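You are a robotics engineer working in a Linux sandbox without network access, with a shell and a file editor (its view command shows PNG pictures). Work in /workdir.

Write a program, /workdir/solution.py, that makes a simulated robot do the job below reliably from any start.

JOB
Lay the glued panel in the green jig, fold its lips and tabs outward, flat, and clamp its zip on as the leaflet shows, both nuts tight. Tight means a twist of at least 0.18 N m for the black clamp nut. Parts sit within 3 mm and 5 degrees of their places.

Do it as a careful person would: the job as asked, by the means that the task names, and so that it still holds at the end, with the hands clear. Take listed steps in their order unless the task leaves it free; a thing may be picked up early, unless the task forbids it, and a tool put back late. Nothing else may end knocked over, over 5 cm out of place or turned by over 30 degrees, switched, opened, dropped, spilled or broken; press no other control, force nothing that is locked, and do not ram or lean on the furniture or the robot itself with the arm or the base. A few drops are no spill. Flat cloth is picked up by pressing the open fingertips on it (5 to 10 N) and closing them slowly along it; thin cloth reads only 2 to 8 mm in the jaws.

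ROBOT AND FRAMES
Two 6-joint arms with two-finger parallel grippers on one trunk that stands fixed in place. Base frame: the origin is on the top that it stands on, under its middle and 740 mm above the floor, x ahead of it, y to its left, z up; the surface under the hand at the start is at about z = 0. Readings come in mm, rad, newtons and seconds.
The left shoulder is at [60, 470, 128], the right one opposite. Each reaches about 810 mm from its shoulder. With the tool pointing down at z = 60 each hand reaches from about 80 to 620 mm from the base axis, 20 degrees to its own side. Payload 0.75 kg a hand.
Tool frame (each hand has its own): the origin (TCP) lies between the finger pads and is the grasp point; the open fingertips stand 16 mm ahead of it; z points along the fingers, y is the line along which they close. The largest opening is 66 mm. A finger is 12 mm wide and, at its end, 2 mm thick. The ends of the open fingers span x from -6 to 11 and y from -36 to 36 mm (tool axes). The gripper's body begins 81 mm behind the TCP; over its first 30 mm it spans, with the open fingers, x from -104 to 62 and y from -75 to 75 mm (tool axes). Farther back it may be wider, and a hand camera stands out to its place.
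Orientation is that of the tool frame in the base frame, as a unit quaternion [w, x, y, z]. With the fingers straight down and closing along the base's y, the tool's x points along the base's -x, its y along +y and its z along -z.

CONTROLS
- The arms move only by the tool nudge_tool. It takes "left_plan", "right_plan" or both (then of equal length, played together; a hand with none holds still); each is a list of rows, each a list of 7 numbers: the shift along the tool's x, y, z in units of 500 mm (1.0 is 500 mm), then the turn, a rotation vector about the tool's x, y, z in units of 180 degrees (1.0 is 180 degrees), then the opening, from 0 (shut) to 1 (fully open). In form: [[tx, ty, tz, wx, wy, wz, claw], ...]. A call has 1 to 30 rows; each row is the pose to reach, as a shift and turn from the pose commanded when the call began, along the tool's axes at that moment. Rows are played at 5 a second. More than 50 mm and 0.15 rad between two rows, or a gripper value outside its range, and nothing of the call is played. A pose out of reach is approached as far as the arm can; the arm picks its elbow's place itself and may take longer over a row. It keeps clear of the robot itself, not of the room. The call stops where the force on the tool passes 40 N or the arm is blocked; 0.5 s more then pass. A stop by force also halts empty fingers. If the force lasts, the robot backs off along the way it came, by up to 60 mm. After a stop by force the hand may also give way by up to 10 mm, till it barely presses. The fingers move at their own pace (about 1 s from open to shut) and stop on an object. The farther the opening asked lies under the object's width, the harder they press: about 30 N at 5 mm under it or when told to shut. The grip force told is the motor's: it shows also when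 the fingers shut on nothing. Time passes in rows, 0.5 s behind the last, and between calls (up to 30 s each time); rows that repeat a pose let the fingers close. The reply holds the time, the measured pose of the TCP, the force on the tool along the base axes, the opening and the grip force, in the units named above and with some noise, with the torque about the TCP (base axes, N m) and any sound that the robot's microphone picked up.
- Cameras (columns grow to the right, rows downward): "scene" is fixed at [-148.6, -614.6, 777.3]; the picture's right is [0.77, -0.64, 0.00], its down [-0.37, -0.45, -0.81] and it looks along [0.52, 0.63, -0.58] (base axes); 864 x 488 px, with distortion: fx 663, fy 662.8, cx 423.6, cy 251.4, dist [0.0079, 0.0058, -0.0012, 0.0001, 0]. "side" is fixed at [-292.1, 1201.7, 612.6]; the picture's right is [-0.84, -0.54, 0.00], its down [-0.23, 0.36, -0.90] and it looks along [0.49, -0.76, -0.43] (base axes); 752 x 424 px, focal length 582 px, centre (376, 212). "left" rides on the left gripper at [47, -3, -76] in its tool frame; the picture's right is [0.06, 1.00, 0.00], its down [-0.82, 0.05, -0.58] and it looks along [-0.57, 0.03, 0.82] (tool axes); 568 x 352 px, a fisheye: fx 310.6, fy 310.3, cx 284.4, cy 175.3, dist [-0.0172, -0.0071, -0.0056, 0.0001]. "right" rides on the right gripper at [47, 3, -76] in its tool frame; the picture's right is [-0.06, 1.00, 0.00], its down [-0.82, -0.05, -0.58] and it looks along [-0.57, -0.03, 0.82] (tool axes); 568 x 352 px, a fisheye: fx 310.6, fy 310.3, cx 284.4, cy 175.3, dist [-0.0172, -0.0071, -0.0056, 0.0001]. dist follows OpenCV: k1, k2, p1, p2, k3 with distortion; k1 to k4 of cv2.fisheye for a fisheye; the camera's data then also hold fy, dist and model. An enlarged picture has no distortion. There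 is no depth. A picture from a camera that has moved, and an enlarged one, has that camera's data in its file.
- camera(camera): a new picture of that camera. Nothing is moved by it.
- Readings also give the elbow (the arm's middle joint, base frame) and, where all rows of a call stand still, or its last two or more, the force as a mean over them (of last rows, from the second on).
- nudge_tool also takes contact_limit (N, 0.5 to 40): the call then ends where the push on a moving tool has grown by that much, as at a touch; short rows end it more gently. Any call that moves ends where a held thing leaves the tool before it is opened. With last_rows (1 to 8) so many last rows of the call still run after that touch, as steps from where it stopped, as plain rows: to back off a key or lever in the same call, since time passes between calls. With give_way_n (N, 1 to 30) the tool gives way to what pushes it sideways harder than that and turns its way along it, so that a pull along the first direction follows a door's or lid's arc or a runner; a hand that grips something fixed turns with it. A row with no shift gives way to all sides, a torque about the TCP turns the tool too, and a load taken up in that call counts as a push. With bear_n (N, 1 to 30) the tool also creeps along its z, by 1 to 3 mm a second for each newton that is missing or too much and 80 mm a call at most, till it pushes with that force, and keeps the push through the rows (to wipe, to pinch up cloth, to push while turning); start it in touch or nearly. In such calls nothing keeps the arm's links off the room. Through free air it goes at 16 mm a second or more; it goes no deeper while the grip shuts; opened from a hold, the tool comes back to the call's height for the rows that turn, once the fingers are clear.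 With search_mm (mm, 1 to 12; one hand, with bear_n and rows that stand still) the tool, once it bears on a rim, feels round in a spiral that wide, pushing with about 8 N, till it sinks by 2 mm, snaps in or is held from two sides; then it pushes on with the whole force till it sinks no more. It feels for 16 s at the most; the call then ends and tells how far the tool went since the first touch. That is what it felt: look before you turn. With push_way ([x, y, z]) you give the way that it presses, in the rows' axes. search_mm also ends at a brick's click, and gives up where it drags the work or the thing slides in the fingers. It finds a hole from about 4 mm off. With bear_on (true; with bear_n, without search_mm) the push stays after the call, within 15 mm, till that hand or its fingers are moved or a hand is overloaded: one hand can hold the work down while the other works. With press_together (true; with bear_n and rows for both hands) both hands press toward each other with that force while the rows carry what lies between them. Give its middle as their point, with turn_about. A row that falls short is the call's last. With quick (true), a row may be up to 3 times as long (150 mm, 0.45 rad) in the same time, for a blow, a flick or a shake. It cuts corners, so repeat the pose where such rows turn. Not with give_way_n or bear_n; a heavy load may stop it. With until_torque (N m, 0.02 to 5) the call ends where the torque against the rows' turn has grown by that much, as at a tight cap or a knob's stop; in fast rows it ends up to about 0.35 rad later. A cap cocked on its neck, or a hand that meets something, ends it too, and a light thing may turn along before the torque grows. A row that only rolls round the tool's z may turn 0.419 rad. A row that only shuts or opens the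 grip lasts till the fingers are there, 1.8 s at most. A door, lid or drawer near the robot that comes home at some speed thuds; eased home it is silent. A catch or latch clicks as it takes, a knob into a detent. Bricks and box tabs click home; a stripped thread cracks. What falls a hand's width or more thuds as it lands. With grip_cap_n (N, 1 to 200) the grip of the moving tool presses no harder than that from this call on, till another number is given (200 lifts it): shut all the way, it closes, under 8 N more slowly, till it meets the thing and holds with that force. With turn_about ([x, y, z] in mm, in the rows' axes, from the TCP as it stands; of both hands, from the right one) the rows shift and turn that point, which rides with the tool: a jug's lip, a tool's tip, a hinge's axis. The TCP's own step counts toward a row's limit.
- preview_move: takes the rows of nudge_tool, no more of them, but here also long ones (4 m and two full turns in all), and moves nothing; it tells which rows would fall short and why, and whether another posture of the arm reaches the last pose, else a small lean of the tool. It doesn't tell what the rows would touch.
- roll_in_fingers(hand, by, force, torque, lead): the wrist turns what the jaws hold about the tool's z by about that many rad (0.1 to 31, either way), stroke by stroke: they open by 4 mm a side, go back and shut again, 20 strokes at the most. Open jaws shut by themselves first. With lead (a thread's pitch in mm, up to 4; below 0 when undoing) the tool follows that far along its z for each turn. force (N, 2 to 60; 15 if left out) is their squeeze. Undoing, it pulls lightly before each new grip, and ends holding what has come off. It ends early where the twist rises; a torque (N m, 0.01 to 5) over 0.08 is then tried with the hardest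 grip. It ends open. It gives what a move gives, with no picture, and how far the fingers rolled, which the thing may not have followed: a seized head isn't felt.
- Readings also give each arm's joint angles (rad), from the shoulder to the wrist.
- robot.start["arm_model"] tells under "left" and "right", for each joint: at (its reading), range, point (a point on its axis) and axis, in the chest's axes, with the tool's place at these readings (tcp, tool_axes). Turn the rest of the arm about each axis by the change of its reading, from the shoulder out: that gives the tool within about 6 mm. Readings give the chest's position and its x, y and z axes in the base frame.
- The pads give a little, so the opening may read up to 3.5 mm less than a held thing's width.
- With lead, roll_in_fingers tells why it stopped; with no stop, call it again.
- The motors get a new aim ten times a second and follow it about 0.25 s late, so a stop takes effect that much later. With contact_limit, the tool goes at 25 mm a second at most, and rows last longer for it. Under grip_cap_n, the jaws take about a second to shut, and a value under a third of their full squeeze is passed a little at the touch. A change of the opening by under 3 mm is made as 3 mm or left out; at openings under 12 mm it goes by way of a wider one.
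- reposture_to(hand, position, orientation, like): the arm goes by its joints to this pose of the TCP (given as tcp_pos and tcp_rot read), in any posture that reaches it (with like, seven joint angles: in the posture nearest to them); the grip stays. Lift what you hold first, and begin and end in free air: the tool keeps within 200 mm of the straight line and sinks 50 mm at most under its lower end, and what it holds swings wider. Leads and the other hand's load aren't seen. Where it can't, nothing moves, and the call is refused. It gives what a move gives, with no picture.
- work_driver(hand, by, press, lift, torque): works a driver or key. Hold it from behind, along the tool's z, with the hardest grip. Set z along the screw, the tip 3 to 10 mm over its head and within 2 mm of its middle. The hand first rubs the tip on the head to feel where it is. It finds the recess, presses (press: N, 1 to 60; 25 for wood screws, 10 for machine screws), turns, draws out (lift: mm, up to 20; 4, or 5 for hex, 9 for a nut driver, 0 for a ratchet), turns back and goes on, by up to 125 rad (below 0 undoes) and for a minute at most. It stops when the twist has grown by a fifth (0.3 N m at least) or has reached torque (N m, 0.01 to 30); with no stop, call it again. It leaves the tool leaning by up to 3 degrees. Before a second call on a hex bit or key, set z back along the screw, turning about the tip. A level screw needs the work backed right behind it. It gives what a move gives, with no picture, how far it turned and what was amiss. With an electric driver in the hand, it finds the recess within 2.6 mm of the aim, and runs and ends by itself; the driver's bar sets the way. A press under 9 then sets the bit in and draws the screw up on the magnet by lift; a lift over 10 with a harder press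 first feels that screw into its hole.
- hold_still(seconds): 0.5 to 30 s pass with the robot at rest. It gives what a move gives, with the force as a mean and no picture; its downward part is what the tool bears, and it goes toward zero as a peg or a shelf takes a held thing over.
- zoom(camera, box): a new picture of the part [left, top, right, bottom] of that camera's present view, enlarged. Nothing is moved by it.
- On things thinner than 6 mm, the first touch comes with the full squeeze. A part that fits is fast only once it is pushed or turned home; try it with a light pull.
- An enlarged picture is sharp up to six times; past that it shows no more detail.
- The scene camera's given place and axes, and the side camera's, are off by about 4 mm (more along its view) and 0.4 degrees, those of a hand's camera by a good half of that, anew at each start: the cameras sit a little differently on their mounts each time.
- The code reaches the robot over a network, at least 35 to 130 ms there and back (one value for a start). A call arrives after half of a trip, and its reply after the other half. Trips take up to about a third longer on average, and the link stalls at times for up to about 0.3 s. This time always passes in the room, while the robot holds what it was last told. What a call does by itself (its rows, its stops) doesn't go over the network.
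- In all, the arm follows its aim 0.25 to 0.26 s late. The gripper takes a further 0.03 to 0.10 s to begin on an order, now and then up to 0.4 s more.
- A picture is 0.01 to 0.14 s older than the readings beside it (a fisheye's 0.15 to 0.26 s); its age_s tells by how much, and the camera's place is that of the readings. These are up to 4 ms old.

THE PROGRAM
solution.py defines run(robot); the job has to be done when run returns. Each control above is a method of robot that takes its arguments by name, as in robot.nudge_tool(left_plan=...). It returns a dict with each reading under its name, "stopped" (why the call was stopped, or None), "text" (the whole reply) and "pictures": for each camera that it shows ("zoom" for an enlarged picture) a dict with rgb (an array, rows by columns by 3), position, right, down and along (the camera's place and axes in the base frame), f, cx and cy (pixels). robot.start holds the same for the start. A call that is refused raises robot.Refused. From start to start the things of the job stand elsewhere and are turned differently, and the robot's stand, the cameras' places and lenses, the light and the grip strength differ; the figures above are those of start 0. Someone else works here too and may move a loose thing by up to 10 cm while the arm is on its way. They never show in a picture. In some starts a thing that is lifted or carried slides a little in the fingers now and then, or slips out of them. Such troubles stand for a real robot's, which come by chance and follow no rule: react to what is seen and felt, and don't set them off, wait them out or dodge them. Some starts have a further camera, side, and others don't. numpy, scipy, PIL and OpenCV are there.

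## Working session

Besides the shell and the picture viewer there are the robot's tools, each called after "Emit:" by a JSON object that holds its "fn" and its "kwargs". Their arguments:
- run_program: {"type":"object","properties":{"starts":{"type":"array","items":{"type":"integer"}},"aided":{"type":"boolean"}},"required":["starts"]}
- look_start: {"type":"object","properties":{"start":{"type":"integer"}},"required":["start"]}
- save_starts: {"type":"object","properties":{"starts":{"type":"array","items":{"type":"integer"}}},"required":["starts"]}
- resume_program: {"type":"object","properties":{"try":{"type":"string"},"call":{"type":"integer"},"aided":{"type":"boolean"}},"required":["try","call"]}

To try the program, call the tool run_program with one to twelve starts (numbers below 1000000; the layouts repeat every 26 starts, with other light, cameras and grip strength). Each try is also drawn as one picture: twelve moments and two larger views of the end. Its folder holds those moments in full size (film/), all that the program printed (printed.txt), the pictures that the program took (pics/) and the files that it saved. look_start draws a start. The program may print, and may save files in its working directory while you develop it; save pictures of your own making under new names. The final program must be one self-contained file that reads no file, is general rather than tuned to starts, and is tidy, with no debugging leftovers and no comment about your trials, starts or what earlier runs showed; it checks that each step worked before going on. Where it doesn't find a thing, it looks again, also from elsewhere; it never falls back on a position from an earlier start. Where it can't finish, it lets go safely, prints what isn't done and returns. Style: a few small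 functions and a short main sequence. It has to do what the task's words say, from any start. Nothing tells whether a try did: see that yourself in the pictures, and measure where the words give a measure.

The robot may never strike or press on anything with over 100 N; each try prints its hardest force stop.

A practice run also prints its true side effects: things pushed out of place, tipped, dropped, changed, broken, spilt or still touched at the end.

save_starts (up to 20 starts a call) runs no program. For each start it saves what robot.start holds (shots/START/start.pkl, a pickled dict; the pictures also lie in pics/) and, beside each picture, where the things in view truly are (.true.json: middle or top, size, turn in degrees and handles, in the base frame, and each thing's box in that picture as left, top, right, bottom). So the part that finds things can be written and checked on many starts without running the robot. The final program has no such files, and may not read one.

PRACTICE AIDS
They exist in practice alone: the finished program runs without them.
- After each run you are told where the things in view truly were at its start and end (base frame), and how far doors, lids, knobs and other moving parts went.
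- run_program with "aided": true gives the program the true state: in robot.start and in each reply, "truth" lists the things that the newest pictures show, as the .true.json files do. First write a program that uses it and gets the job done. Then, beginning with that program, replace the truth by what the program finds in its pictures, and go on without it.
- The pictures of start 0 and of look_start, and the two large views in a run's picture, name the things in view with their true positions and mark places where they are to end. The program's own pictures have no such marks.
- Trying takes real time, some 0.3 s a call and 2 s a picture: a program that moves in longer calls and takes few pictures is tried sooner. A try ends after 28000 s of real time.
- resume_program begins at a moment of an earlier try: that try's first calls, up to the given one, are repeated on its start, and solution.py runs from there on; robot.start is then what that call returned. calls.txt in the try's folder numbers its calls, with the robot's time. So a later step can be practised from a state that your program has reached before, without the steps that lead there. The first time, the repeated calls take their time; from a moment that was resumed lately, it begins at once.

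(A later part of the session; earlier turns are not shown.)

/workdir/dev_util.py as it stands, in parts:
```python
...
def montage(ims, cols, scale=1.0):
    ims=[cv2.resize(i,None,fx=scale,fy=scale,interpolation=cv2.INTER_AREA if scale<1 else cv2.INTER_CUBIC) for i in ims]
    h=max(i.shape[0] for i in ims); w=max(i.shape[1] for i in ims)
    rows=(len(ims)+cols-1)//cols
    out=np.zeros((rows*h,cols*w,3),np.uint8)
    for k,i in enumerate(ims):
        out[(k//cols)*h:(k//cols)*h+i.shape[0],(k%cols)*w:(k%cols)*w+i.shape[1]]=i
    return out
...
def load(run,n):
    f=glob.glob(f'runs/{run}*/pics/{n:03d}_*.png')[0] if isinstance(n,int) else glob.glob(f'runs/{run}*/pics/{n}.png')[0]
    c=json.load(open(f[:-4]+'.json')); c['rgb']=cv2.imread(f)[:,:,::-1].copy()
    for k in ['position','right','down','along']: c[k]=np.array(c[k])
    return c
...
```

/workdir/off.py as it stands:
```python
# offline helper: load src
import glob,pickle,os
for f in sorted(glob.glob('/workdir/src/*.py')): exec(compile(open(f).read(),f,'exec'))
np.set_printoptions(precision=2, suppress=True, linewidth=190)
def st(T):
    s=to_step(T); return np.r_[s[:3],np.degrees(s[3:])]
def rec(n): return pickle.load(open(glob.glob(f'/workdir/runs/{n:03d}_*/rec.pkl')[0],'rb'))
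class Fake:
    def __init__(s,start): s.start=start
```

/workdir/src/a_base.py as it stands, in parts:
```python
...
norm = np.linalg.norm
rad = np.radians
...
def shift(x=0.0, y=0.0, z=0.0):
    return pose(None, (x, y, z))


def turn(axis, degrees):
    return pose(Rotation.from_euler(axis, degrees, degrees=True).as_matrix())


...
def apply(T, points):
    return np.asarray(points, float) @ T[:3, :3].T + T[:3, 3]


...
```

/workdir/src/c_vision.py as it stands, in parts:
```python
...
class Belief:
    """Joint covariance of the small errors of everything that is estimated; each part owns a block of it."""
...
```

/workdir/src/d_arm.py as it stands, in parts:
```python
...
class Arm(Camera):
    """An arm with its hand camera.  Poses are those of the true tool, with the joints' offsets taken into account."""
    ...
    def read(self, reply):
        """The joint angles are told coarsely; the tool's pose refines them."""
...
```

Emit:
{"fn": "run_program", "kwargs": {"starts": [0,3,5], "aided": true}}

```text
start 0: the program ran to its end; ended at 51 s after 31 calls; force stops 0; side effects: zp panel is still touched; zp lip back is still touched; picture: runs/025_start0/film.png
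truly, at the start (base frame, mm): glued purse panel middle [341.0, 488.0, 15.0], turned -89.0 degrees; black zip middle [383.0, -82.0, 17.0], turned -19.0 degrees; white stiffener frame middle [362.0, -144.0, 15.0], turned -19.0 degrees; red press pad middle [438.0, 169.0, 17.0], turned -92.0 degrees; press bar middle [502.0, 168.0, 18.0], turned -92.0 degrees; black clamp nut middle [187.0, 311.0, 8.0], turned 86.0 degrees; black clamp nut middle [575.0, 447.0, 8.0], turned 150.0 degrees; letter r type middle [388.0, -461.0, 20.0], turned 90.0 degrees; letter m type middle [442.0, -483.0, 20.0], turned -90.0 degrees; letter e type middle [388.0, -417.0, 20.0], turned -90.0 degrees; letter t type middle [442.0, -439.0, 20.0], turned -90.0 degrees; type board middle [415.0, -505.0, 5.0], turned -90.0 degrees; leaflet middle [609.0, -505.0, 133.0], turned -90.0 degrees; slotted plate middle [370.0, -315.0, 17.0], turned 0.0 degrees; plate rest middle [370.0, -315.0, 7.0], turned -90.0 degrees; lower window lip middle [365.0, 489.0, 19.0], turned to 68.0 degrees (shut 0.0, open 110.0)
truly, at the end (base frame, mm): glued purse panel middle [306.0, 164.0, 74.0], turned -90.0 degrees; black zip middle [383.0, -82.0, 17.0], turned -19.0 degrees; white stiffener frame middle [362.0, -144.0, 15.0], turned -19.0 degrees; red press pad middle [438.0, 169.0, 17.0], turned -92.0 degrees; press bar middle [502.0, 168.0, 18.0], turned -92.0 degrees; black clamp nut middle [187.0, 311.0, 8.0], turned 86.0 degrees; black clamp nut middle [575.0, 447.0, 8.0], turned 150.0 degrees; upper window lip middle [343.0, 165.0, 77.0], turned to 67.2 degrees (shut 0.0, open 110.0); lower window lip middle [330.0, 165.0, 77.0], turned to 68.0 degrees (shut 0.0, open 110.0); second end tab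 middle [337.0, 79.0, 76.0], turned to 68.0 degrees (shut 0.0, open 110.0); first end tab middle [336.0, 250.0, 78.0], turned to 68.0 degrees (shut 0.0, open 110.0); bar rest middle [470.0, 168.0, 7.0], turned -92.0 degrees; letter r type middle [388.0, -461.0, 20.0], turned 90.0 degrees; letter m type middle [442.0, -483.0, 20.0], turned -90.0 degrees; letter e type middle [388.0, -417.0, 20.0], turned -90.0 degrees; letter t type middle [442.0, -439.0, 20.0], turned -90.0 degrees
truly, parts that move: lower window lip turns from 0 (shut) to 110 (open) degrees: 68 at the start, 68 to 68 on the way, 68 at the end; second end tab turns from 0 (shut) to 110 (open) degrees: 68 at the start, 68 to 68 on the way, 68 at the end; upper window lip turns from 0 (shut) to 110 (open) degrees: 68 at the start, 67.2 to 68 on the way, 67.2 at the end; first end tab turns from 0 (shut) to 110 (open) degrees: 68 at the start, 68 to 68 on the way, 68 at the end

start 3: the program ran to its end; ended at 56 s after 34 calls; force stops 0; side effects: zp panel is still touched; zp lip back is still touched; picture: runs/025_start3/film.png
truly, at the start (base frame, mm): glued purse panel middle [320.0, 402.0, 15.0], turned -91.0 degrees; black zip middle [223.0, -78.0, 17.0], turned -23.0 degrees; white stiffener frame middle [197.0, -139.0, 15.0], turned -23.0 degrees; red press pad middle [428.0, 98.0, 17.0], turned -91.0 degrees; press bar middle [492.0, 97.0, 18.0], turned -91.0 degrees; black clamp nut middle [426.0, 416.0, 8.0], turned 67.0 degrees; black clamp nut middle [444.0, 296.0, 8.0], turned 142.0 degrees; letter e type middle [388.0, -467.0, 20.0], turned -90.0 degrees; letter r type middle [388.0, -511.0, 20.0], turned 90.0 degrees; letter t type middle [442.0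, -489.0, 20.0], turned -90.0 degrees; letter m type middle [442.0, -533.0, 20.0], turned -90.0 degrees; slotted plate middle [370.0, -365.0, 17.0], turned 0.0 degrees; type board middle [415.0, -555.0, 5.0], turned -90.0 degrees; plate rest middle [370.0, -365.0, 7.0], turned -90.0 degrees; upper window lip middle [357.0, 401.0, 19.0], turned to 68.0 degrees (shut 0.0, open 110.0); lower window lip middle [344.0, 401.0, 19.0], turned to 68.0 degrees (shut 0.0, open 110.0)
truly, at the end (base frame, mm): glued purse panel middle [305.0, 115.0, 73.0], turned -90.0 degrees; black zip middle [223.0, -78.0, 17.0], turned -23.0 degrees; white stiffener frame middle [197.0, -139.0, 15.0], turned -23.0 degrees; red press pad middle [428.0, 98.0, 17.0], turned -91.0 degrees; press bar middle [492.0, 97.0, 18.0], turned -91.0 degrees; black clamp nut middle [426.0, 416.0, 8.0], turned 67.0 degrees; black clamp nut middle [444.0, 296.0, 8.0], turned 142.0 degrees; upper window lip middle [343.0, 115.0, 77.0], turned to 67.5 degrees (shut 0.0, open 110.0); lower window lip middle [329.0, 115.0, 77.0], turned to 68.0 degrees (shut 0.0, open 110.0); second end tab middle [336.0, 29.0, 77.0], turned to 68.0 degrees (shut 0.0, open 110.0); first end tab middle [336.0, 201.0, 78.0], turned to 68.0 degrees (shut 0.0, open 110.0); bar rest middle [460.0, 98.0, 7.0], turned -91.0 degrees; letter e type middle [388.0, -467.0, 20.0], turned -90.0 degrees; letter r type middle [388.0, -511.0, 20.0], turned 90.0 degrees; letter t type middle [442.0, -489.0, 20.0], turned -90.0 degrees; letter m type middle [442.0, -533.0, 20.0], turned -90.0 degrees
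truly, parts that move: upper window lip turns from 0 (shut) to 110 (open) degrees: 68 at the start, 67.5 to 68 on the way, 67.5 at the end; lower window lip turns from 0 (shut) to 110 (open) degrees: 68 at the start, 68 to 68 on the way, 68 at the end; second end tab turns from 0 (shut) to 110 (open) degrees: 68 at the start, 68 to 68 on the way, 68 at the end; first end tab turns from 0 (shut) to 110 (open) degrees: 68 at the start, 68 to 68 on the way, 68 at the end

start 5: the program crashed; ended at 41 s after 26 calls; force stops 0; side effects: zp lip back is still touched; picture: runs/025_start5/film.png
truly, at the start (base frame, mm): glued purse panel middle [342.0, 429.0, 15.0], turned -94.0 degrees; black zip middle [313.0, -144.0, 17.0], turned 21.0 degrees; white stiffener frame middle [336.0, -205.0, 15.0], turned 21.0 degrees; red press pad middle [438.0, 115.0, 17.0], turned -90.0 degrees; press bar middle [502.0, 115.0, 18.0], turned -90.0 degrees; black clamp nut middle [460.0, 392.0, 8.0], turned -108.0 degrees; black clamp nut middle [464.0, 472.0, 8.0], turned 59.0 degrees; letter e type middle [388.0, -467.0, 20.0], turned -90.0 degrees; letter r type middle [388.0, -511.0, 20.0], turned 90.0 degrees; letter t type middle [442.0, -489.0, 20.0], turned -90.0 degrees; letter m type middle [442.0, -533.0, 20.0], turned -90.0 degrees; slotted plate middle [370.0, -365.0, 17.0], turned 0.0 degrees; type board middle [415.0, -555.0, 5.0], turned -90.0 degrees; plate rest middle [370.0, -365.0, 7.0], turned -90.0 degrees; leaflet middle [609.0, -555.0, 133.0], turned -90.0 degrees; lower window lip middle [366.0, 428.0, 19.0], turned to 68.0 degrees (shut 0.0, open 110.0)
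truly, at the end (base frame, mm): glued purse panel middle [344.0, 429.0, 15.0], turned -94.0 degrees; black zip middle [313.0, -144.0, 17.0], turned 21.0 degrees; white stiffener frame middle [336.0, -205.0, 15.0], turned 21.0 degrees; red press pad middle [438.0, 115.0, 17.0], turned -90.0 degrees; press bar middle [502.0, 115.0, 18.0], turned -90.0 degrees; black clamp nut middle [460.0, 392.0, 8.0], turned -108.0 degrees; black clamp nut middle [464.0, 472.0, 8.0], turned 59.0 degrees; upper window lip middle [381.0, 427.0, 19.0], turned to 67.8 degrees (shut 0.0, open 110.0); lower window lip middle [368.0, 428.0, 19.0], turned to 68.0 degrees (shut 0.0, open 110.0); panel rest middle [342.0, 429.0, 7.0], turned -94.0 degrees; second end tab middle [369.0, 342.0, 18.0], turned to 68.0 degrees (shut 0.0, open 110.0); first end tab middle [380.0, 513.0, 18.0], turned to 68.0 degrees (shut 0.0, open 110.0); letter e type middle [388.0, -467.0, 20.0], turned -90.0 degrees; letter r type middle [388.0, -511.0, 20.0], turned 90.0 degrees; letter t type middle [442.0, -489.0, 20.0], turned -90.0 degrees; letter m type middle [442.0, -533.0, 20.0], turned -90.0 degrees
truly, parts that move: lower window lip turns from 0 (shut) to 110 (open) degrees: 68 at the start, 68 to 68 on the way, 68 at the end; second end tab turns from 0 (shut) to 110 (open) degrees: 68 at the start, 68 to 68 on the way, 68 at the end; upper window lip turns from 0 (shut) to 110 (open) degrees: 68 at the start, 67.8 to 68 on the way, 67.8 at the end; first end tab turns from 0 (shut) to 110 (open) degrees: 68 at the start, 68 to 68 on the way, 68 at the end
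Traceback (most recent call last):
  File "solution.py", line 657, in run
    try: main(robot)
         ~~~~^^^^^^^
  File "solution.py", line 713, in main
    L.move(tips(panel.pose,52.5,0,z),pace=3); rep(z)
    ~~~~~~^^^^^^^^^^^^^^^^^^^^^^^^^^^^^^^^^^
  File "solution.py", line 604, in move
    raise Failed(f'the {self.name} hand was stopped: {self.reply["stopped"]}')
<run_path>.Failed: the left hand was stopped: stopped in row 7 (left hand): the held thing left the tool; the commanded pose is now the measured one
```

```bash
cd /workdir && for s in 0 3 5; do echo == $s; cut -c1-260 runs/025_start$s/log.txt | sed "s/'second': (68.0,), //; s/'first ': (68.0,)//"; done; python3 - <<'EOF'
from dev_util import *
ims=[cv2.imread(f'runs/025_start{s}/{n}.png') for s,n in [(0,'z1'),(0,'z2'),(0,'z3'),(3,'z3')]]
cv2.imwrite('v/m.png',montage(ims,2,1.3))
EOF
```

```text
== 0
fit None ([np.int64(196)], array([0.94]), np.float64(1.3), np.True_) [344.18 164.76  -0.     0.    -0.    -0.48]
fit None ([np.int64(150)], array([0.74]), np.float64(2.2), np.True_) [342.93 166.04  -0.     0.    -0.    -0.4 ]
fit None ([np.int64(131)], array([0.73]), np.float64(4.8), np.True_) [343.53 166.26  -0.    -0.     0.    -0.45]
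fit None ([np.int64(181)], array([0.82]), np.float64(3.9), np.True_) [340.92 164.75  -0.    -0.     0.    -0.33]
fit None ([np.int64(118)], array([0.98]), np.float64(1.5), np.True_) [340.43 492.45  14.01   0.02   0.01   0.45]
fit None ([np.int64(100)], array([1.]), np.float64(4.2), np.True_) [340.31 491.54  13.98   0.04   0.02   0.57]
fit None ([np.int64(66)], array([1.]), np.float64(2.2), np.True_) [339.46 491.15  13.95   0.02   0.01   0.54]
above 29.5 40.9 0.0 {'lower ': (68.0,), 'upper ': (68.0,), } ([341.0, 488.0, 15.0], -89.0, 0, [14.0, 15.0]) [52.71  0.14 10.74]
down 31.5 40.9 0.1 {'lower ': (68.0,), 'upper ': (68.0,), } ([341.0, 488.0, 15.0], -89.0, 0, [14.0, 15.0]) [51.05 -0.79 -4.  ]
checkpoint b call 21
grip 34.7 33.2 7.8 {'lower ': (68.0,), 'upper ': (67.9,), } ([340.0, 488.0, 15.0], -89.0, 0, [14.0, 16.0]) [51.36 -0.79 -3.69]
7 36.7 33.2 8.2 {'lower ': (68.0,), 'upper ': (67.8,), } ([342.0, 489.0, 26.0], -89.0, 0, [25.0, 27.0]) [53.13 -0.22  7.72]
15 38.5 33.2 7.3 {'lower ': (68.0,), 'upper ': (67.7,), } ([342.0, 489.0, 34.0], -89.0, 0, [33.0, 35.0]) [53.38  0.39 15.21]
25 40.5 33.2 7.9 {'lower ': (68.0,), 'upper ': (67.7,), } ([342.0, 489.0, 44.0], -89.0, 0, [43.0, 45.0]) [53.5  -0.16 25.72]
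35 42.5 33.2 8.3 {'lower ': (68.0,), 'upper ': (67.6,), } ([340.0, 489.0, 53.0], -89.0, 0, [53.0, 54.0]) [52.05 -0.23 35.04]
50 44.7 33.2 7.9 {'lower ': (68.0,), 'upper ': (67.5,), } ([341.0, 489.0, 68.0], -89.0, 0, [67.0, 69.0]) [52.5   0.16 49.77]
60 46.7 33.2 8.2 {'lower ': (68.0,), 'upper ': (67.4,), } ([341.0, 489.0, 78.0], -89.0, 0, [77.0, 79.0]) [52.58  0.12 59.68]
jig 51.4 33.2 8.1 {'lower ': (68.0,), 'upper ': (67.2,), } ([306.0, 164.0, 74.0], -90.0, 1, [71.0, 76.0]) [  17.17 -326.05   55.83]
checkpoint c call 31
== 3
fit None ([np.int64(199)], array([0.96]), np.float64(4.2), np.True_) [334.91 114.94  -0.     0.     0.     0.06]
fit None ([np.int64(149)], array([0.74]), np.float64(0.8), np.True_) [335.49 114.74  -0.    -0.     0.     0.03]
fit None ([np.int64(114)], array([0.61]), np.float64(3.9), np.True_) [335.27 114.3    0.     0.     0.     0.05]
fit None ([np.int64(176)], array([0.79]), np.float64(3.7), np.True_) [332.95 114.23   0.     0.     0.     0.18]
fit None ([np.int64(120)], array([0.98]), np.float64(1.1), np.True_) [317.57 402.32  14.03   0.     0.01  -0.71]
fit None ([np.int64(98)], array([1.]), np.float64(0.4), np.True_) [317.49 402.32  14.02  -0.02   0.01  -0.72]
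fit None ([np.int64(68)], array([0.99]), np.float64(1.8), np.True_) [316.9  403.02  14.01  -0.03   0.    -0.8 ]
above 34.7 40.9 0.1 {'upper ': (68.0,), 'lower ': (68.0,), } ([320.0, 402.0, 15.0], -91.0, 0, [14.0, 15.0]) [52.75  0.63 10.78]
down 36.7 40.9 0.1 {'upper ': (68.0,), 'lower ': (68.0,), } ([320.0, 402.0, 15.0], -91.0, 0, [14.0, 15.0]) [53.05 -0.78 -2.63]
checkpoint b call 24
grip 40.0 33.5 4.8 {'upper ': (67.9,), 'lower ': (68.0,), } ([321.0, 401.0, 15.0], -91.0, 0, [14.0, 16.0]) [53.41 -0.91 -2.38]
7 41.9 33.5 4.5 {'upper ': (67.9,), 'lower ': (68.0,), } ([320.0, 402.0, 24.0], -91.0, 0, [23.0, 25.0]) [52.49  0.42  6.13]
15 43.7 33.5 4.6 {'upper ': (67.8,), 'lower ': (68.0,), } ([320.0, 402.0, 31.0], -91.0, 0, [30.0, 32.0]) [53.17  0.62 13.93]
25 45.7 33.5 4.3 {'upper ': (67.8,), 'lower ': (68.0,), } ([320.0, 402.0, 41.0], -91.0, 0, [40.0, 42.0]) [52.17  0.06 23.65]
35 47.7 33.5 4.7 {'upper ': (67.7,), 'lower ': (68.0,), } ([319.0, 403.0, 52.0], -91.0, 0, [51.0, 53.0]) [52.03  0.71 35.15]
50 49.8 33.5 4.5 {'upper ': (67.7,), 'lower ': (68.0,), } ([319.0, 401.0, 67.0], -91.0, 0, [66.0, 68.0]) [51.97 -0.27 49.7 ]
60 51.8 33.5 4.7 {'upper ': (67.6,), 'lower ': (68.0,), } ([321.0, 401.0, 77.0], -91.0, 0, [76.0, 78.0]) [53.28 -0.32 60.03]
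jig 56.1 33.5 4.6 {'upper ': (67.5,), 'lower ': (68.0,), } ([305.0, 115.0, 73.0], -90.0, 0, [72.0, 75.0]) [  41.38 -286.01   56.08]
checkpoint c call 34
== 5
fit None ([np.int64(195)], array([0.96]), np.float64(6.3), np.True_) [339.25 112.87   0.     0.    -0.     0.14]
fit None ([np.int64(143)], array([0.69]), np.float64(4.7), np.True_) [338.1  111.87   0.     0.    -0.     0.21]
fit None ([np.int64(136)], array([0.71]), np.float64(0.9), np.True_) [339.04 112.51   0.     0.    -0.     0.15]
fit None ([np.int64(177)], array([0.8]), np.float64(0.5), np.True_) [338.06 112.32   0.     0.    -0.     0.2 ]
fit None ([np.int64(118)], array([0.98]), np.float64(1.4), np.True_) [343.06 425.99  14.02  -0.    -0.01  -3.66]
fit None ([np.int64(102)], array([0.97]), np.float64(3.3), np.True_) [342.98 426.27  14.07  -0.01  -0.01  -3.69]
fit None ([np.int64(65)], array([0.96]), np.float64(2.4), np.True_) [343.67 426.2   14.12   0.    -0.01  -3.67]
above 33.5 41.1 0.0 {'lower ': (68.0,), 'upper ': (68.0,), } ([342.0, 429.0, 15.0], -94.0, 0, [14.0, 15.0]) [53.19 -0.61 11.14]
down 35.5 41.1 0.0 {'lower ': (68.0,), 'upper ': (68.0,), } ([342.0, 429.0, 15.0], -94.0, 0, [14.0, 15.0]) [52.96  0.12 -3.52]
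checkpoint b call 24
grip 38.7 33.3 7.2 {'lower ': (68.0,), 'upper ': (67.9,), } ([341.0, 429.0, 15.0], -94.0, 0, [14.0, 16.0]) [52.88  0.02 -3.44]
```

View /workdir/v/m.png

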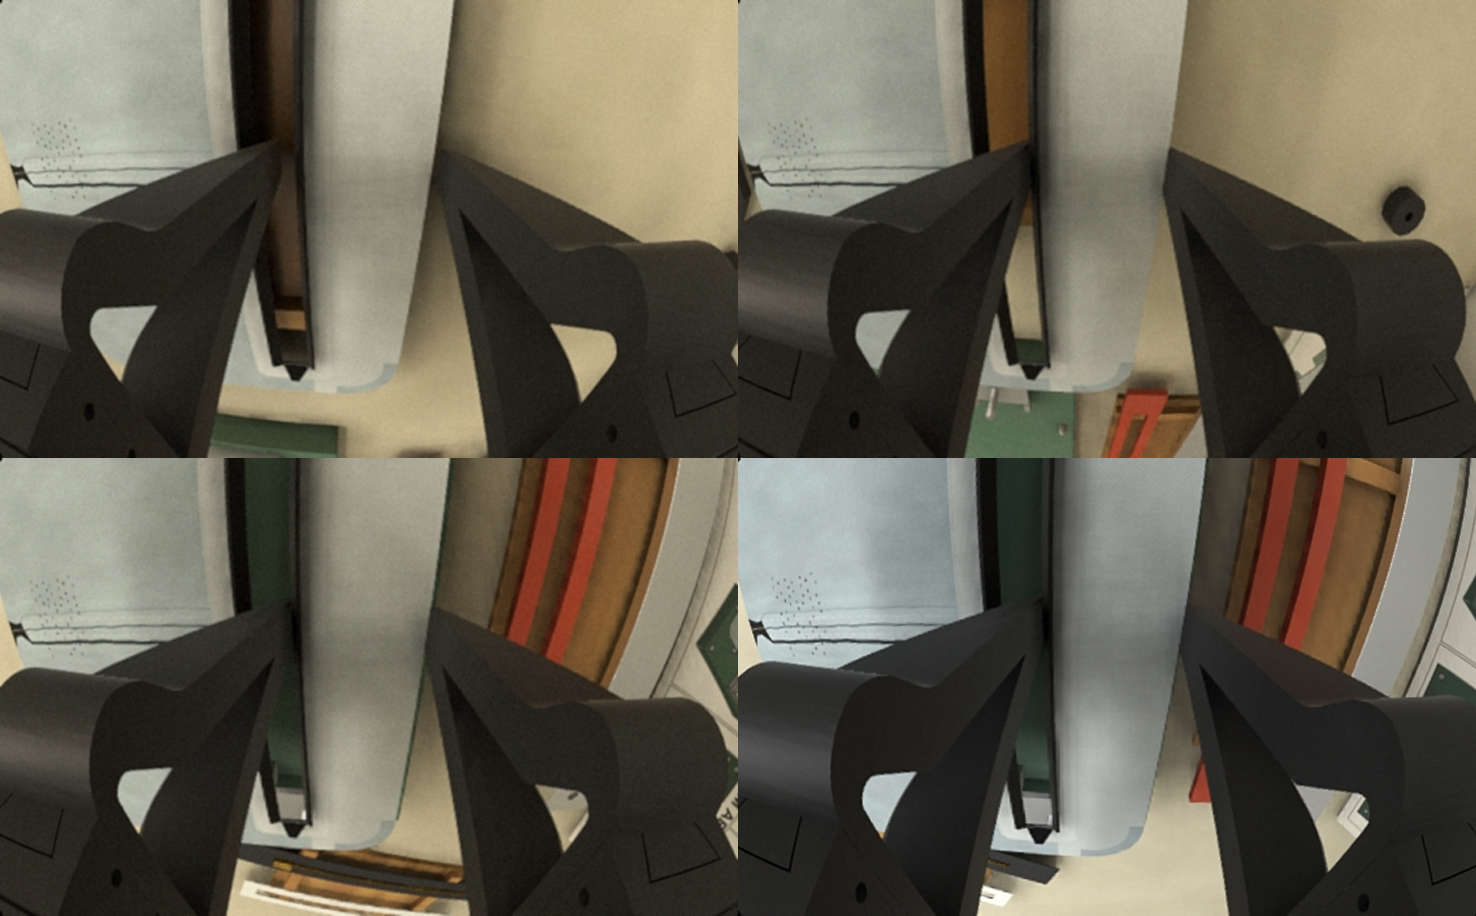

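```bash
cd /workdir && python3 - <<'EOF'
import pickle
D=pickle.load(open('runs/025_start5/rec.pkl','rb'))
for k,kw,r in D['calls'][-3:]:
    print(k, {a:b for a,b in kw.items() if 'plan' not in a}); t=r['text']; print('\n'.join(l for l in t.split('\n') if 'right' not in l[:6] and 'chest' not in l)[:900]); print([ (t['name'][:8],t['centre'],t['tilt'],t.get('now')) for t in r.get('truth',[]) if 'panel' in t['name'] or 'lip' in t['name']]); print()
print(D['start'].keys())
print([t for t in D['start']['truth'] if 'purse' in t['name']])
EOF
cat shots/5/pics/*scene.true.json | head -c 1500; ls shots/5 shots/5/pics
```

```text
camera {'camera': 'left'}
taken
{"time_s": 0.0, "things": [{"name": "glued purse panel", "centre": [342.0, 429.0, 15.0], "size": [210.0, 139.0, 1.0], "yaw": -94.0, "tilt": 0, "foot_top_z": [14.0, 15.0], "box": [257, 170, 348, 237]}, {"name": "black zip", "centre": [313.0, -144.0, 17.0], "size": [232.0, 30.0, 5.0], "yaw": 21.0, "tilt": 0, "foot_top_z": [14.0, 19.0], "box": [406, 331, 492, 439]}, {"name": "white stiffener frame", "centre": [336.0, -205.0, 15.0], "size": [196.0, 34.0, 2.0], "yaw": 21.0, "tilt": 0, "foot_top_z": [14.0, 16.0], "box": [447, 354, 523, 452]}, {"name": "red press pad", "centre": [438.0, 115.0, 17.0], "size": [232.0, 30.0, 6.0], "yaw": -90.0, "tilt": 0, "foot_top_z": [14.0, 20.0], "box": [381, 227, 462, 301]}, {"name": "press bar", "centre": [502.0, 115.0, 18.0], "size": [298.0, 32.0, 8.0], "yaw": -90.0, "tilt": 0, "foot_top_z": [14.0, 22.0], "box": [397, 207, 500, 296]}, {"name": "black clamp nut", "centre": [460.0, 392.0, 8.0], "size": [28.0, 28.0, 15.0], "yaw": -108.0, "tilt": 0, "foot_top_z": [0.0, 15.0], "box": [349, 187, 362, 199]}, {"name": "black clamp nut", "centre": [464.0, 472.0, 8.0], "size": [28.0, 28.0, 15.0], "yaw":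 59.0, "tilt": 0, "foot_top_z": [0.0, 15.0], "box": [333, 170, 345, 180]}, {"name": "letter e type", "centre": [388.0, -467.0, 20.0], "size": [13.0, 24.0, 28.0], "yaw": -90.0, "tilt": 0, "foot_top_z": [6.0, 34.0], "box": [635, 497, 647, 503]}, {"name": "letter r type", "centre": [388.0, -511.0, 20.0], "size": [15.0, 24.0, 28.0], "yaw": 90.0, "tilt": 0, "footshots/5:
pics
start.pkl

shots/5/pics:
000_left.json
000_left.png
000_left.true.json
000_right.json
000_right.png
000_right.true.json
000_scene.json
000_scene.png
000_scene.true.json
000_side.json
000_side.png
000_side.true.jsonTraceback (most recent call last):
  File "<stdin>", line 4, in <module>
KeyError: 'tilt'
```

```bash
cd /workdir && python3 - <<'EOF'
import pickle
D=pickle.load(open('runs/025_start5/rec.pkl','rb'))
for k,kw,r in D['calls'][-2:]:
    print(k, {a:b for a,b in kw.items() if 'plan' not in a}); t=r['text']; print('\n'.join(l for l in t.split('\n') if 'right' not in l[:6] and 'chest' not in l)[:700]); print([ (t['name'][:8],t['centre'],t.get('tilt'),t.get('now')) for t in r.get('truth',[]) if 'panel' in t['name'] or 'lip' in t['name']]); print()
print(D['start'].keys())
import numpy as np
print(np.round(np.array(D['calls'][-1][1]['left_plan'])*[500,500,500,180,180,180,1],2))
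EOF
python3 - <<'EOF'
import json
D=json.load(open('/workdir/shots/5/pics/000_left.true.json'))
for t in D['things']: print(t)
EOF
```

```text
nudge_tool {'grip_cap_n': 6}
t: 38.7
left_tcp_pos: [394.3, 424.2, 24.7]
left_tcp_rot: [-0.027, 0.764, 0.645, 0.006]
left_contact_force: [0.7, -0.2, -1.1]
left_mean force: [1.49, 0.19, -0.41]
left_wrist_torque: [-0.03, -0.16, -0.02]
left_gripper_width: 33.3
left_grip_force: 7.2
left_joint angles: [0.162, 0.175, 0.0, 2.077, -0.056, 0.923, -1.545]
left_elbow: [168.9, 452.1, 412.9]
left joints allow a turn about the tool's z of: [1.396, -4.538]
[('glued pu', [341.0, 429.0, 15.0], 0, None), ('upper wi', [378.0, 427.0, 19.0], None, 67.9), ('lower wi', [365.0, 428.0, 19.0], None, 68.0), ('panel re', [342.0, 429.0, 7.0], 0, None)]

nudge_tool {}
t: 40.6
left_tcp_pos: [393.0, 424.5, 34.7]
left_tcp_rot: [-0.029, 0.763, 0.645, 0.004]
left_contact_force: [2.5, -0.7, -2.6]
left_wrist_torque: [0.08, 0.13, -0.01]
left_gripper_width: 26.5
left_grip_force: 0.0
left_joint angles: [0.162, 0.154, 0.0, 2.066, -0.054, 0.96, -1.545]
left_elbow: [163.0, 453.0, 414.9]
left joints allow a turn about the tool's z of: [1.396, -4.538]
stopped in row 7 (left hand): the held thing left the tool; the commanded pose is now the measured one
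[('glued pu', [343.0, 429.0, 15.0], 0, None), ('upper wi', [380.0, 427.0, 19.0], None, 67.8), ('lower wi', [367.0, 428.0, 19.0], None, 68.0), ('panel re', [342.0, 429.0, 7.0], 0, None)]

dict_keys(['stopped', 'text', 't', 'left_tcp_pos', 'left_tcp_rot', 'left_contact_force', 'left_wrist_torque', 'left_gripper_width', 'left_grip_force', 'left_joint angles', 'left_elbow', 'right_tcp_pos', 'right_tcp_rot', 'right_contact_force', 'right_wrist_torque', 'right_gripper_width', 'right_grip_force', 'right_joint angles', 'right_elbow', 'chest position', 'chest axes', 'truth', 'pictures', 'arm_model'])
[[ 5.300e-01  3.380e+00 -9.580e+00 -1.120e+00  3.000e-02 -2.300e-01
   0.000e+00]
 [ 6.600e-01  3.160e+00 -1.222e+01 -1.110e+00  6.000e-02 -2.700e-01
   0.000e+00]
 [ 8.000e-01  2.950e+00 -1.485e+01 -1.100e+00  8.000e-02 -3.000e-01
   0.000e+00]
 [ 9.400e-01  2.730e+00 -1.748e+01 -1.090e+00  1.100e-01 -3.400e-01
   0.000e+00]
 [ 9.400e-01  2.730e+00 -1.748e+01 -1.090e+00  1.100e-01 -3.400e-01
   0.000e+00]
 [ 9.400e-01  2.730e+00 -1.748e+01 -1.090e+00  1.100e-01 -3.400e-01
   0.000e+00]
 [ 7.000e-01 -4.600e-01 -1.027e+01  1.000e-02  7.000e-02 -1.300e-01
   0.000e+00]]
{'name': 'glued purse panel', 'centre': [342.0, 429.0, 15.0], 'size': [210.0, 139.0, 1.0], 'yaw': -94.0, 'tilt': 0, 'foot_top_z': [14.0, 15.0], 'box': [292, 27, 458, 141]}
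{'name': 'black zip', 'centre': [313.0, -144.0, 17.0], 'size': [232.0, 30.0, 5.0], 'yaw': 21.0, 'tilt': 0, 'foot_top_z': [14.0, 19.0], 'box': [-16, -31, 89, 128]}
{'name': 'white stiffener frame', 'centre': [336.0, -205.0, 15.0], 'size': [196.0, 34.0, 2.0], 'yaw': 21.0, 'tilt': 0, 'foot_top_z': [14.0, 16.0], 'box': [-22, 0, 59, 128]}
{'name': 'red press pad', 'centre': [438.0, 115.0, 17.0], 'size': [232.0, 30.0, 6.0], 'yaw': -90.0, 'tilt': 0, 'foot_top_z': [14.0, 20.0], 'box': [90, 108, 228, 150]}
{'name': 'press bar', 'centre': [502.0, 115.0, 18.0], 'size': [298.0, 32.0, 8.0], 'yaw': -90.0, 'tilt': 0, 'foot_top_z': [14.0, 22.0], 'box': [162, 156, 247, 186]}
{'name': 'black clamp nut', 'centre': [460.0, 392.0, 8.0], 'size': [28.0, 28.0, 15.0], 'yaw': -108.0, 'tilt': 0, 'foot_top_z': [0.0, 15.0], 'box': [323, 151, 342, 170]}
{'name': 'black clamp nut', 'centre': [464.0, 472.0, 8.0], 'size': [28.0, 28.0, 15.0], 'yaw': 59.0, 'tilt': 0, 'foot_top_z': [0.0, 15.0]}
{'name': 'letter e type', 'centre': [388.0, -467.0, 20.0], 'size': [13.0, 24.0, 28.0], 'yaw': -90.0, 'tilt': 0, 'foot_top_z': [6.0, 34.0], 'box': [-42, 93, -30, 109]}
{'name': 'letter r type', 'centre': [388.0, -511.0, 20.0], 'size': [15.0, 24.0, 28.0], 'yaw': 90.0, 'tilt': 0, 'foot_top_z': [6.0, 34.0], 'box': [-47, 95, -38, 109]}
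{'name': 'letter t type', 'centre': [442.0, -489.0, 20.0], 'size': [14.0, 24.0, 28.0], 'yaw': -90.0, 'tilt': 0, 'foot_top_z': [6.0, 34.0], 'box': [-41, 113, -29, 128]}
{'name': 'letter m type', 'centre': [442.0, -533.0, 20.0], 'size': [20.0, 24.0, 28.0], 'yaw': -90.0, 'tilt': 0, 'foot_top_z': [6.0, 34.0], 'box': [-46, 113, -37, 128]}
{'name': 'slotted plate', 'centre': [370.0, -365.0, 17.0], 'size': [200.0, 40.0, 5.0], 'yaw': 0.0, 'tilt': 0, 'foot_top_z': [14.0, 19.0], 'box': [-45, 28, 12, 140]}
{'name': 'type board', 'centre': [415.0, -555.0, 5.0], 'size': [224.0, 100.0, 10.0], 'yaw': -90.0, 'tilt': 0, 'foot_top_z': [0.0, 10.0], 'box': [-50, 77, -15, 135]}
{'name': 'plate rest', 'centre': [370.0, -365.0, 7.0], 'size': [52.0, 150.0, 14.0], 'yaw': -90.0, 'tilt': 0, 'foot_top_z': [0.0, 14.0], 'box': [-34, 43, 9, 127]}
{'name': 'leaflet', 'centre': [609.0, -555.0, 133.0], 'size': [420.0, 193.0, 265.0], 'yaw': -90.0, 'tilt': 0, 'foot_top_z': [0.0, 265.0], 'box': [-52, 125, 9, 189]}
{'name': 'lower window lip', 'centre': [366.0, 428.0, 19.0], 'moves': 'turns', 'axis': [0.07, 1.0, 0.0], 'pivot': [367.0, 428.0, 16.0], 'now': 68.0, 'shut_open': [0.0, 110.0], 'box': [311, 96, 423, 123]}
```

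```bash
cd /workdir
cat > m_reach.py <<'EOF'
exec(open('off.py').read())
import json
for s in range(13):
    S=pickle.load(open(f'shots/{s}/start.pkl','rb')); T={}
    for f in glob.glob(f'shots/{s}/pics/*.true.json'):
        for t in json.load(open(f))['things']: T.setdefault(t['name'],t)
    B=Belief(); R=Arm(Fake(S),B,'right'); L=Arm(Fake(S),B,'left')
    pad=T['red press pad']; P=shift(*pad['centre'][:2])@turn('z',pad['yaw']+90); J=P@shift(-102.5)
    out=f"{s:2d} jig {J[0,3]:.0f},{J[1,3]:.0f} sh {R.pivots[0][:2].round()} "
    for n in ('black zip','white stiffener frame'):
        if n not in T: out+=' none'; continue
        t=T[n]; c=np.array(t['centre'][:2]); a=rad(t['yaw']); w=np.array([np.cos(a),np.sin(a)])
        ok=[d for d in range(0,260,5) if norm(c+w*d-R.pivots[0][:2])<590]; need=[d for d in range(0,260,5) if norm(apply(J,(0,-d,0))[:2]-R.pivots[0][:2])<590]
        out+=f" | {c} {t['yaw']:.0f} d<= {max(ok) if ok else None} need {min(need)} L {norm(c-L.pivots[0][:2]):.0f}"
    print(out)
print(np.degrees(R.limits).round())
EOF
python3 m_reach.py
```

```text
 0 jig 336,173 sh [  60. -470.]  | [383. -82.] -19 d<= 175 need 120 L 640 | [ 362. -144.] -19 d<= 245 need 120 L 684
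 1 jig 337,151 sh [  60. -470.]  | [ 317. -147.] 34 d<= 180 need 100 L 668 | [ 354. -202.] 34 d<= 190 need 100 L 733
 2 jig 336,115 sh [  60. -470.]  | [ 300. -128.] -7 d<= 255 need 65 L 644 | [ 292. -194.] -7 d<= 255 need 65 L 703
 3 jig 326,100 sh [  60. -470.]  | [223. -78.] -23 d<= 255 need 45 L 572 | [ 197. -139.] -23 d<= 255 need 45 L 624
 4 jig 336,115 sh [  60. -470.]  | [ 355. -118.] -20 d<= 245 need 65 L 658 | [ 332. -179.] -20 d<= 255 need 65 L 704
 5 jig 336,115 sh [  60. -470.]  | [ 313. -144.] 21 d<= 195 need 65 L 664 | [ 336. -205.] 21 d<= 215 need 65 L 729
 6 jig 336,115 sh [  60. -470.]  | [ 324. -134.] 25 d<= 175 need 65 L 659 | [ 351. -194.] 25 d<= 195 need 65 L 725
 7 jig 336,115 sh [  60. -470.]  | [224. -87.] -9 d<= 255 need 65 L 581 | [ 214. -152.] -9 d<= 255 need 65 L 641
 8 jig 336,215 sh [  60. -470.]  | [397. -34.] -19 d<= 95 need 165 L 606 | [375. -96.] -19 d<= 195 need 165 L 648
 9 jig 328,109 sh [  60. -470.]  | [ 287. -105.] -15 d<= 255 need 55 L 618 | [ 270. -169.] -15 d<= 255 need 55 L 673
10 jig 274,145 sh [  60. -470.]  | [196. -60.] -9 d<= 255 need 65 L 547 | [ 185. -125.] -9 d<= 255 need 65 L 608
11 jig 330,106 sh [  60. -470.]  | [369. -98.] -1 d<= 150 need 55 L 647 | [ 367. -164.] -1 d<= 195 need 55 L 704
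12 jig 329,110 sh [  60. -470.]  | [ 270. -143.] -25 d<= 255 need 60 L 648 | [ 241. -202.] -25 d<= 255 need 60 L 696
[[-175.  175.]
 [-104.   70.]
 [   2.  178.]
 [-175.  175.]
 [-105.  126.]
 [-175.  175.]]
```

```bash
cd /workdir && python3 - <<'EOF'
from dev_util import *
ims=[cv2.imread(f'runs/009_start4/pics/{n}_right.png') for n in ['104','106','108','111','113','115']]
cv2.imwrite('v/m.png',montage(ims,2,1.3))
EOF
```

```text
(no output)
```

View /workdir/v/m.png

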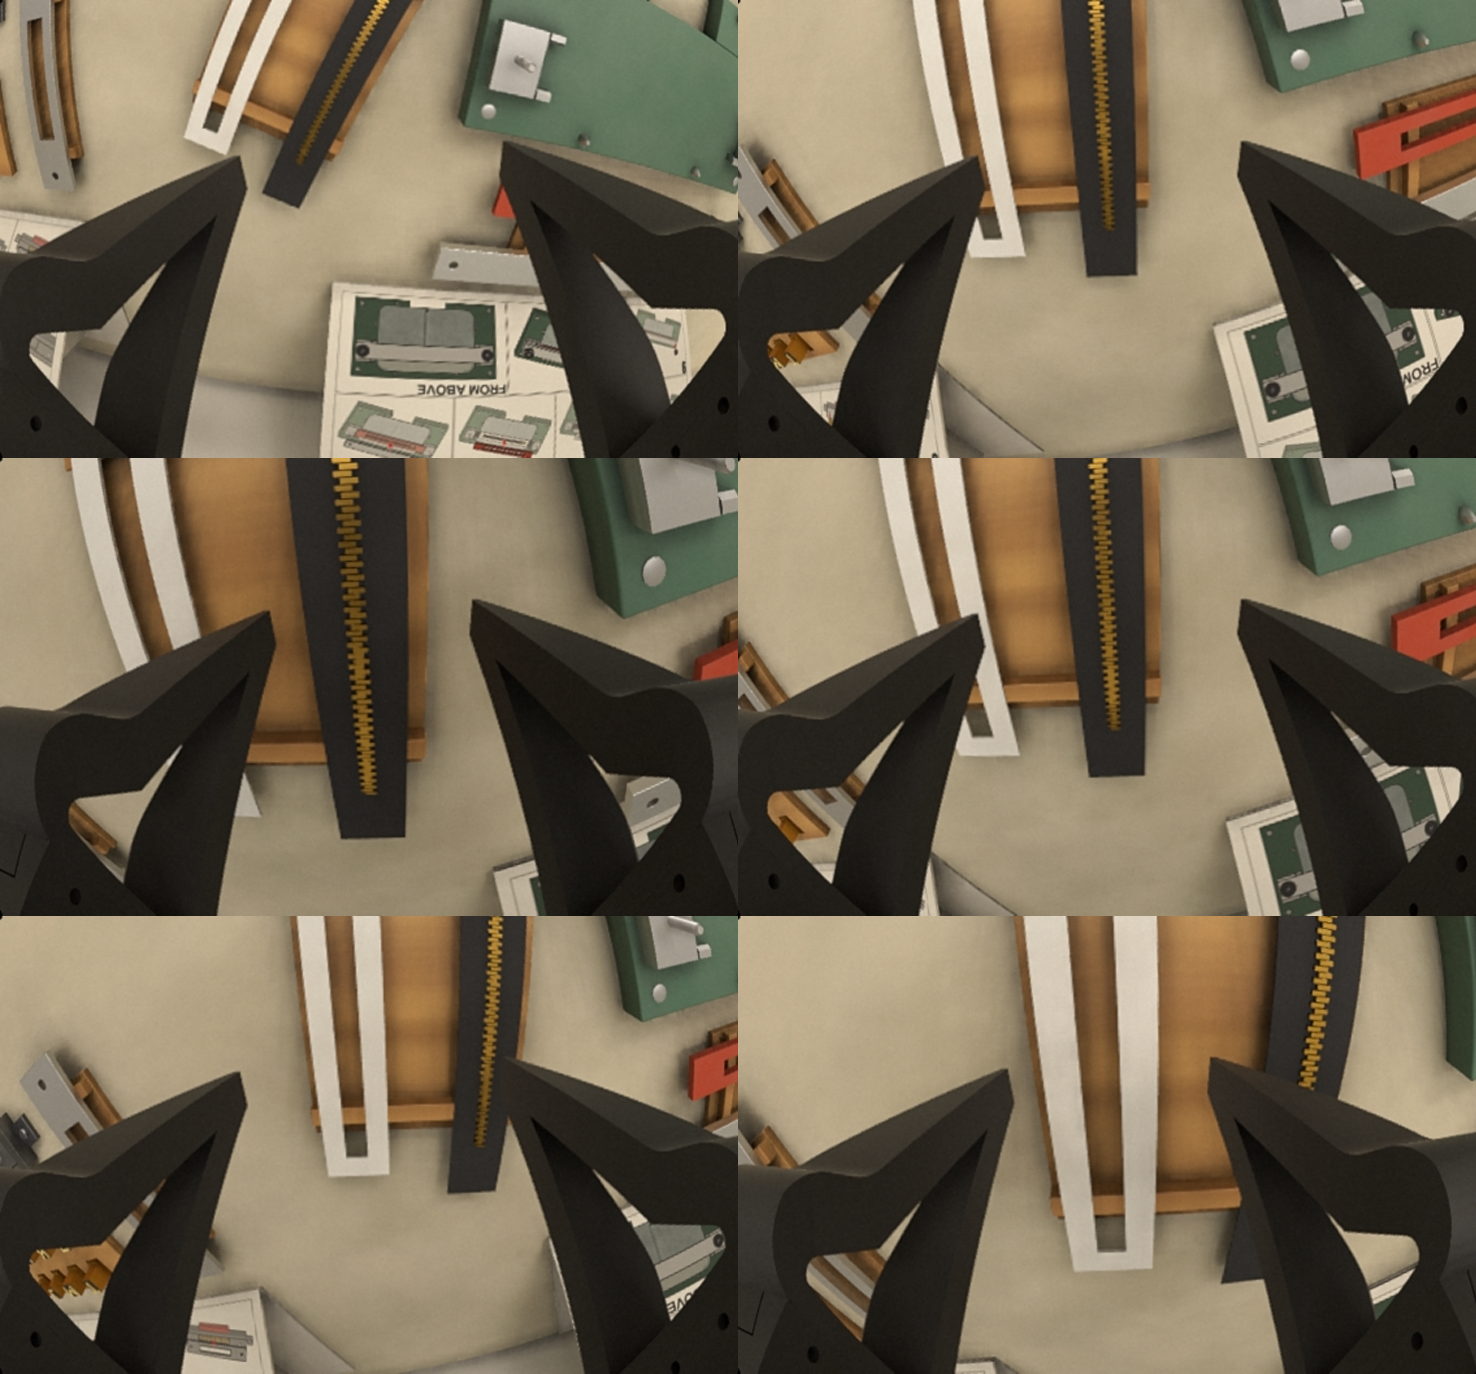

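```bash
cd /workdir && python3 - <<'EOF'
import json,glob
for s in range(13):
    T={}
    for f in glob.glob(f'shots/{s}/pics/*.true.json'):
        for t in json.load(open(f))['things']: T[(t['name'],tuple(t['centre']))]=t
    print(s,[(k[0][:9],k[1],t.get('size'),t.get('yaw')) for k,t in T.items() if ('leaflet' in k[0] and k[1][1]>-300) or 'press bar' in k[0] or 'bar rest' in k[0] or 'zip rest' in k[0]], [k[1][:2] for k in T if 'nut' in k[0]])
print({k[0] for k in T})
EOF
python3 - <<'EOF'
from dev_util import *
ims=[cv2.resize(cv2.imread(f),(752,424)) for f in sorted(glob.glob('shots/*/pics/000_side.png'))[:4]]
cv2.imwrite('v/m.png',montage(ims,2,1))
EOF
```

```text
0 [('press bar', (502.0, 168.0, 18.0), [298.0, 32.0, 8.0], -92.0)] [(187.0, 311.0), (575.0, 447.0)]
1 [('press bar', (503.0, 148.0, 18.0), [298.0, 32.0, 8.0], -91.0)] [(133.0, 341.0), (582.0, 373.0)]
2 [('press bar', (502.0, 115.0, 18.0), [298.0, 32.0, 8.0], -90.0), ('zip rest', (296.0, -161.0, 7.0), [110.0, 150.0, 14.0], -97.0), ('bar rest', (470.0, 115.0, 7.0), [170.0, 100.0, 14.0], -90.0), ('leaflet', (633.0, 70.0, 133.0), [420.0, 193.0, 265.0], -90.0)] [(482.0, 475.0), (471.0, 389.0)]
3 [('press bar', (492.0, 97.0, 18.0), [298.0, 32.0, 8.0], -91.0)] [(426.0, 416.0), (444.0, 296.0)]
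4 [('press bar', (502.0, 115.0, 18.0), [298.0, 32.0, 8.0], -90.0)] [(439.0, 270.0), (502.0, 337.0)]
5 [('press bar', (502.0, 115.0, 18.0), [298.0, 32.0, 8.0], -90.0)] [(460.0, 392.0), (464.0, 472.0)]
6 [('press bar', (502.0, 115.0, 18.0), [298.0, 32.0, 8.0], -90.0)] [(444.0, 322.0), (447.0, 408.0)]
7 [('press bar', (502.0, 115.0, 18.0), [298.0, 32.0, 8.0], -90.0), ('zip rest', (219.0, -119.0, 7.0), [110.0, 150.0, 14.0], -99.0), ('bar rest', (470.0, 115.0, 7.0), [170.0, 100.0, 14.0], -90.0), ('leaflet', (637.0, 84.0, 133.0), [420.0, 193.0, 265.0], -91.0)] [(433.0, 463.0), (415.0, 315.0)]
8 [('press bar', (502.0, 215.0, 18.0), [298.0, 32.0, 8.0], -90.0)] [(479.0, 526.0), (248.0, 236.0)]
9 [('press bar', (494.0, 103.0, 18.0), [298.0, 32.0, 8.0], -92.0)] [(470.0, 441.0), (102.0, 273.0)]
10 [('press bar', (440.0, 145.0, 18.0), [298.0, 32.0, 8.0], -90.0)] [(177.0, 357.0), (497.0, 444.0)]
11 [('press bar', (495.0, 117.0, 18.0), [298.0, 32.0, 8.0], -86.0)] [(383.0, 353.0), (433.0, 264.0)]
12 [('press bar', (495.0, 114.0, 18.0), [298.0, 32.0, 8.0], -89.0)] [(432.0, 309.0), (522.0, 421.0)]
{'letter m type', 'slotted plate', 'black clamp nut', 'letter e type', 'letter r type', 'black zip', 'white stiffener frame', 'lower window lip', 'red press pad', 'plate rest', 'glued purse panel', 'leaflet', 'press bar', 'letter t type', 'type board'}
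```

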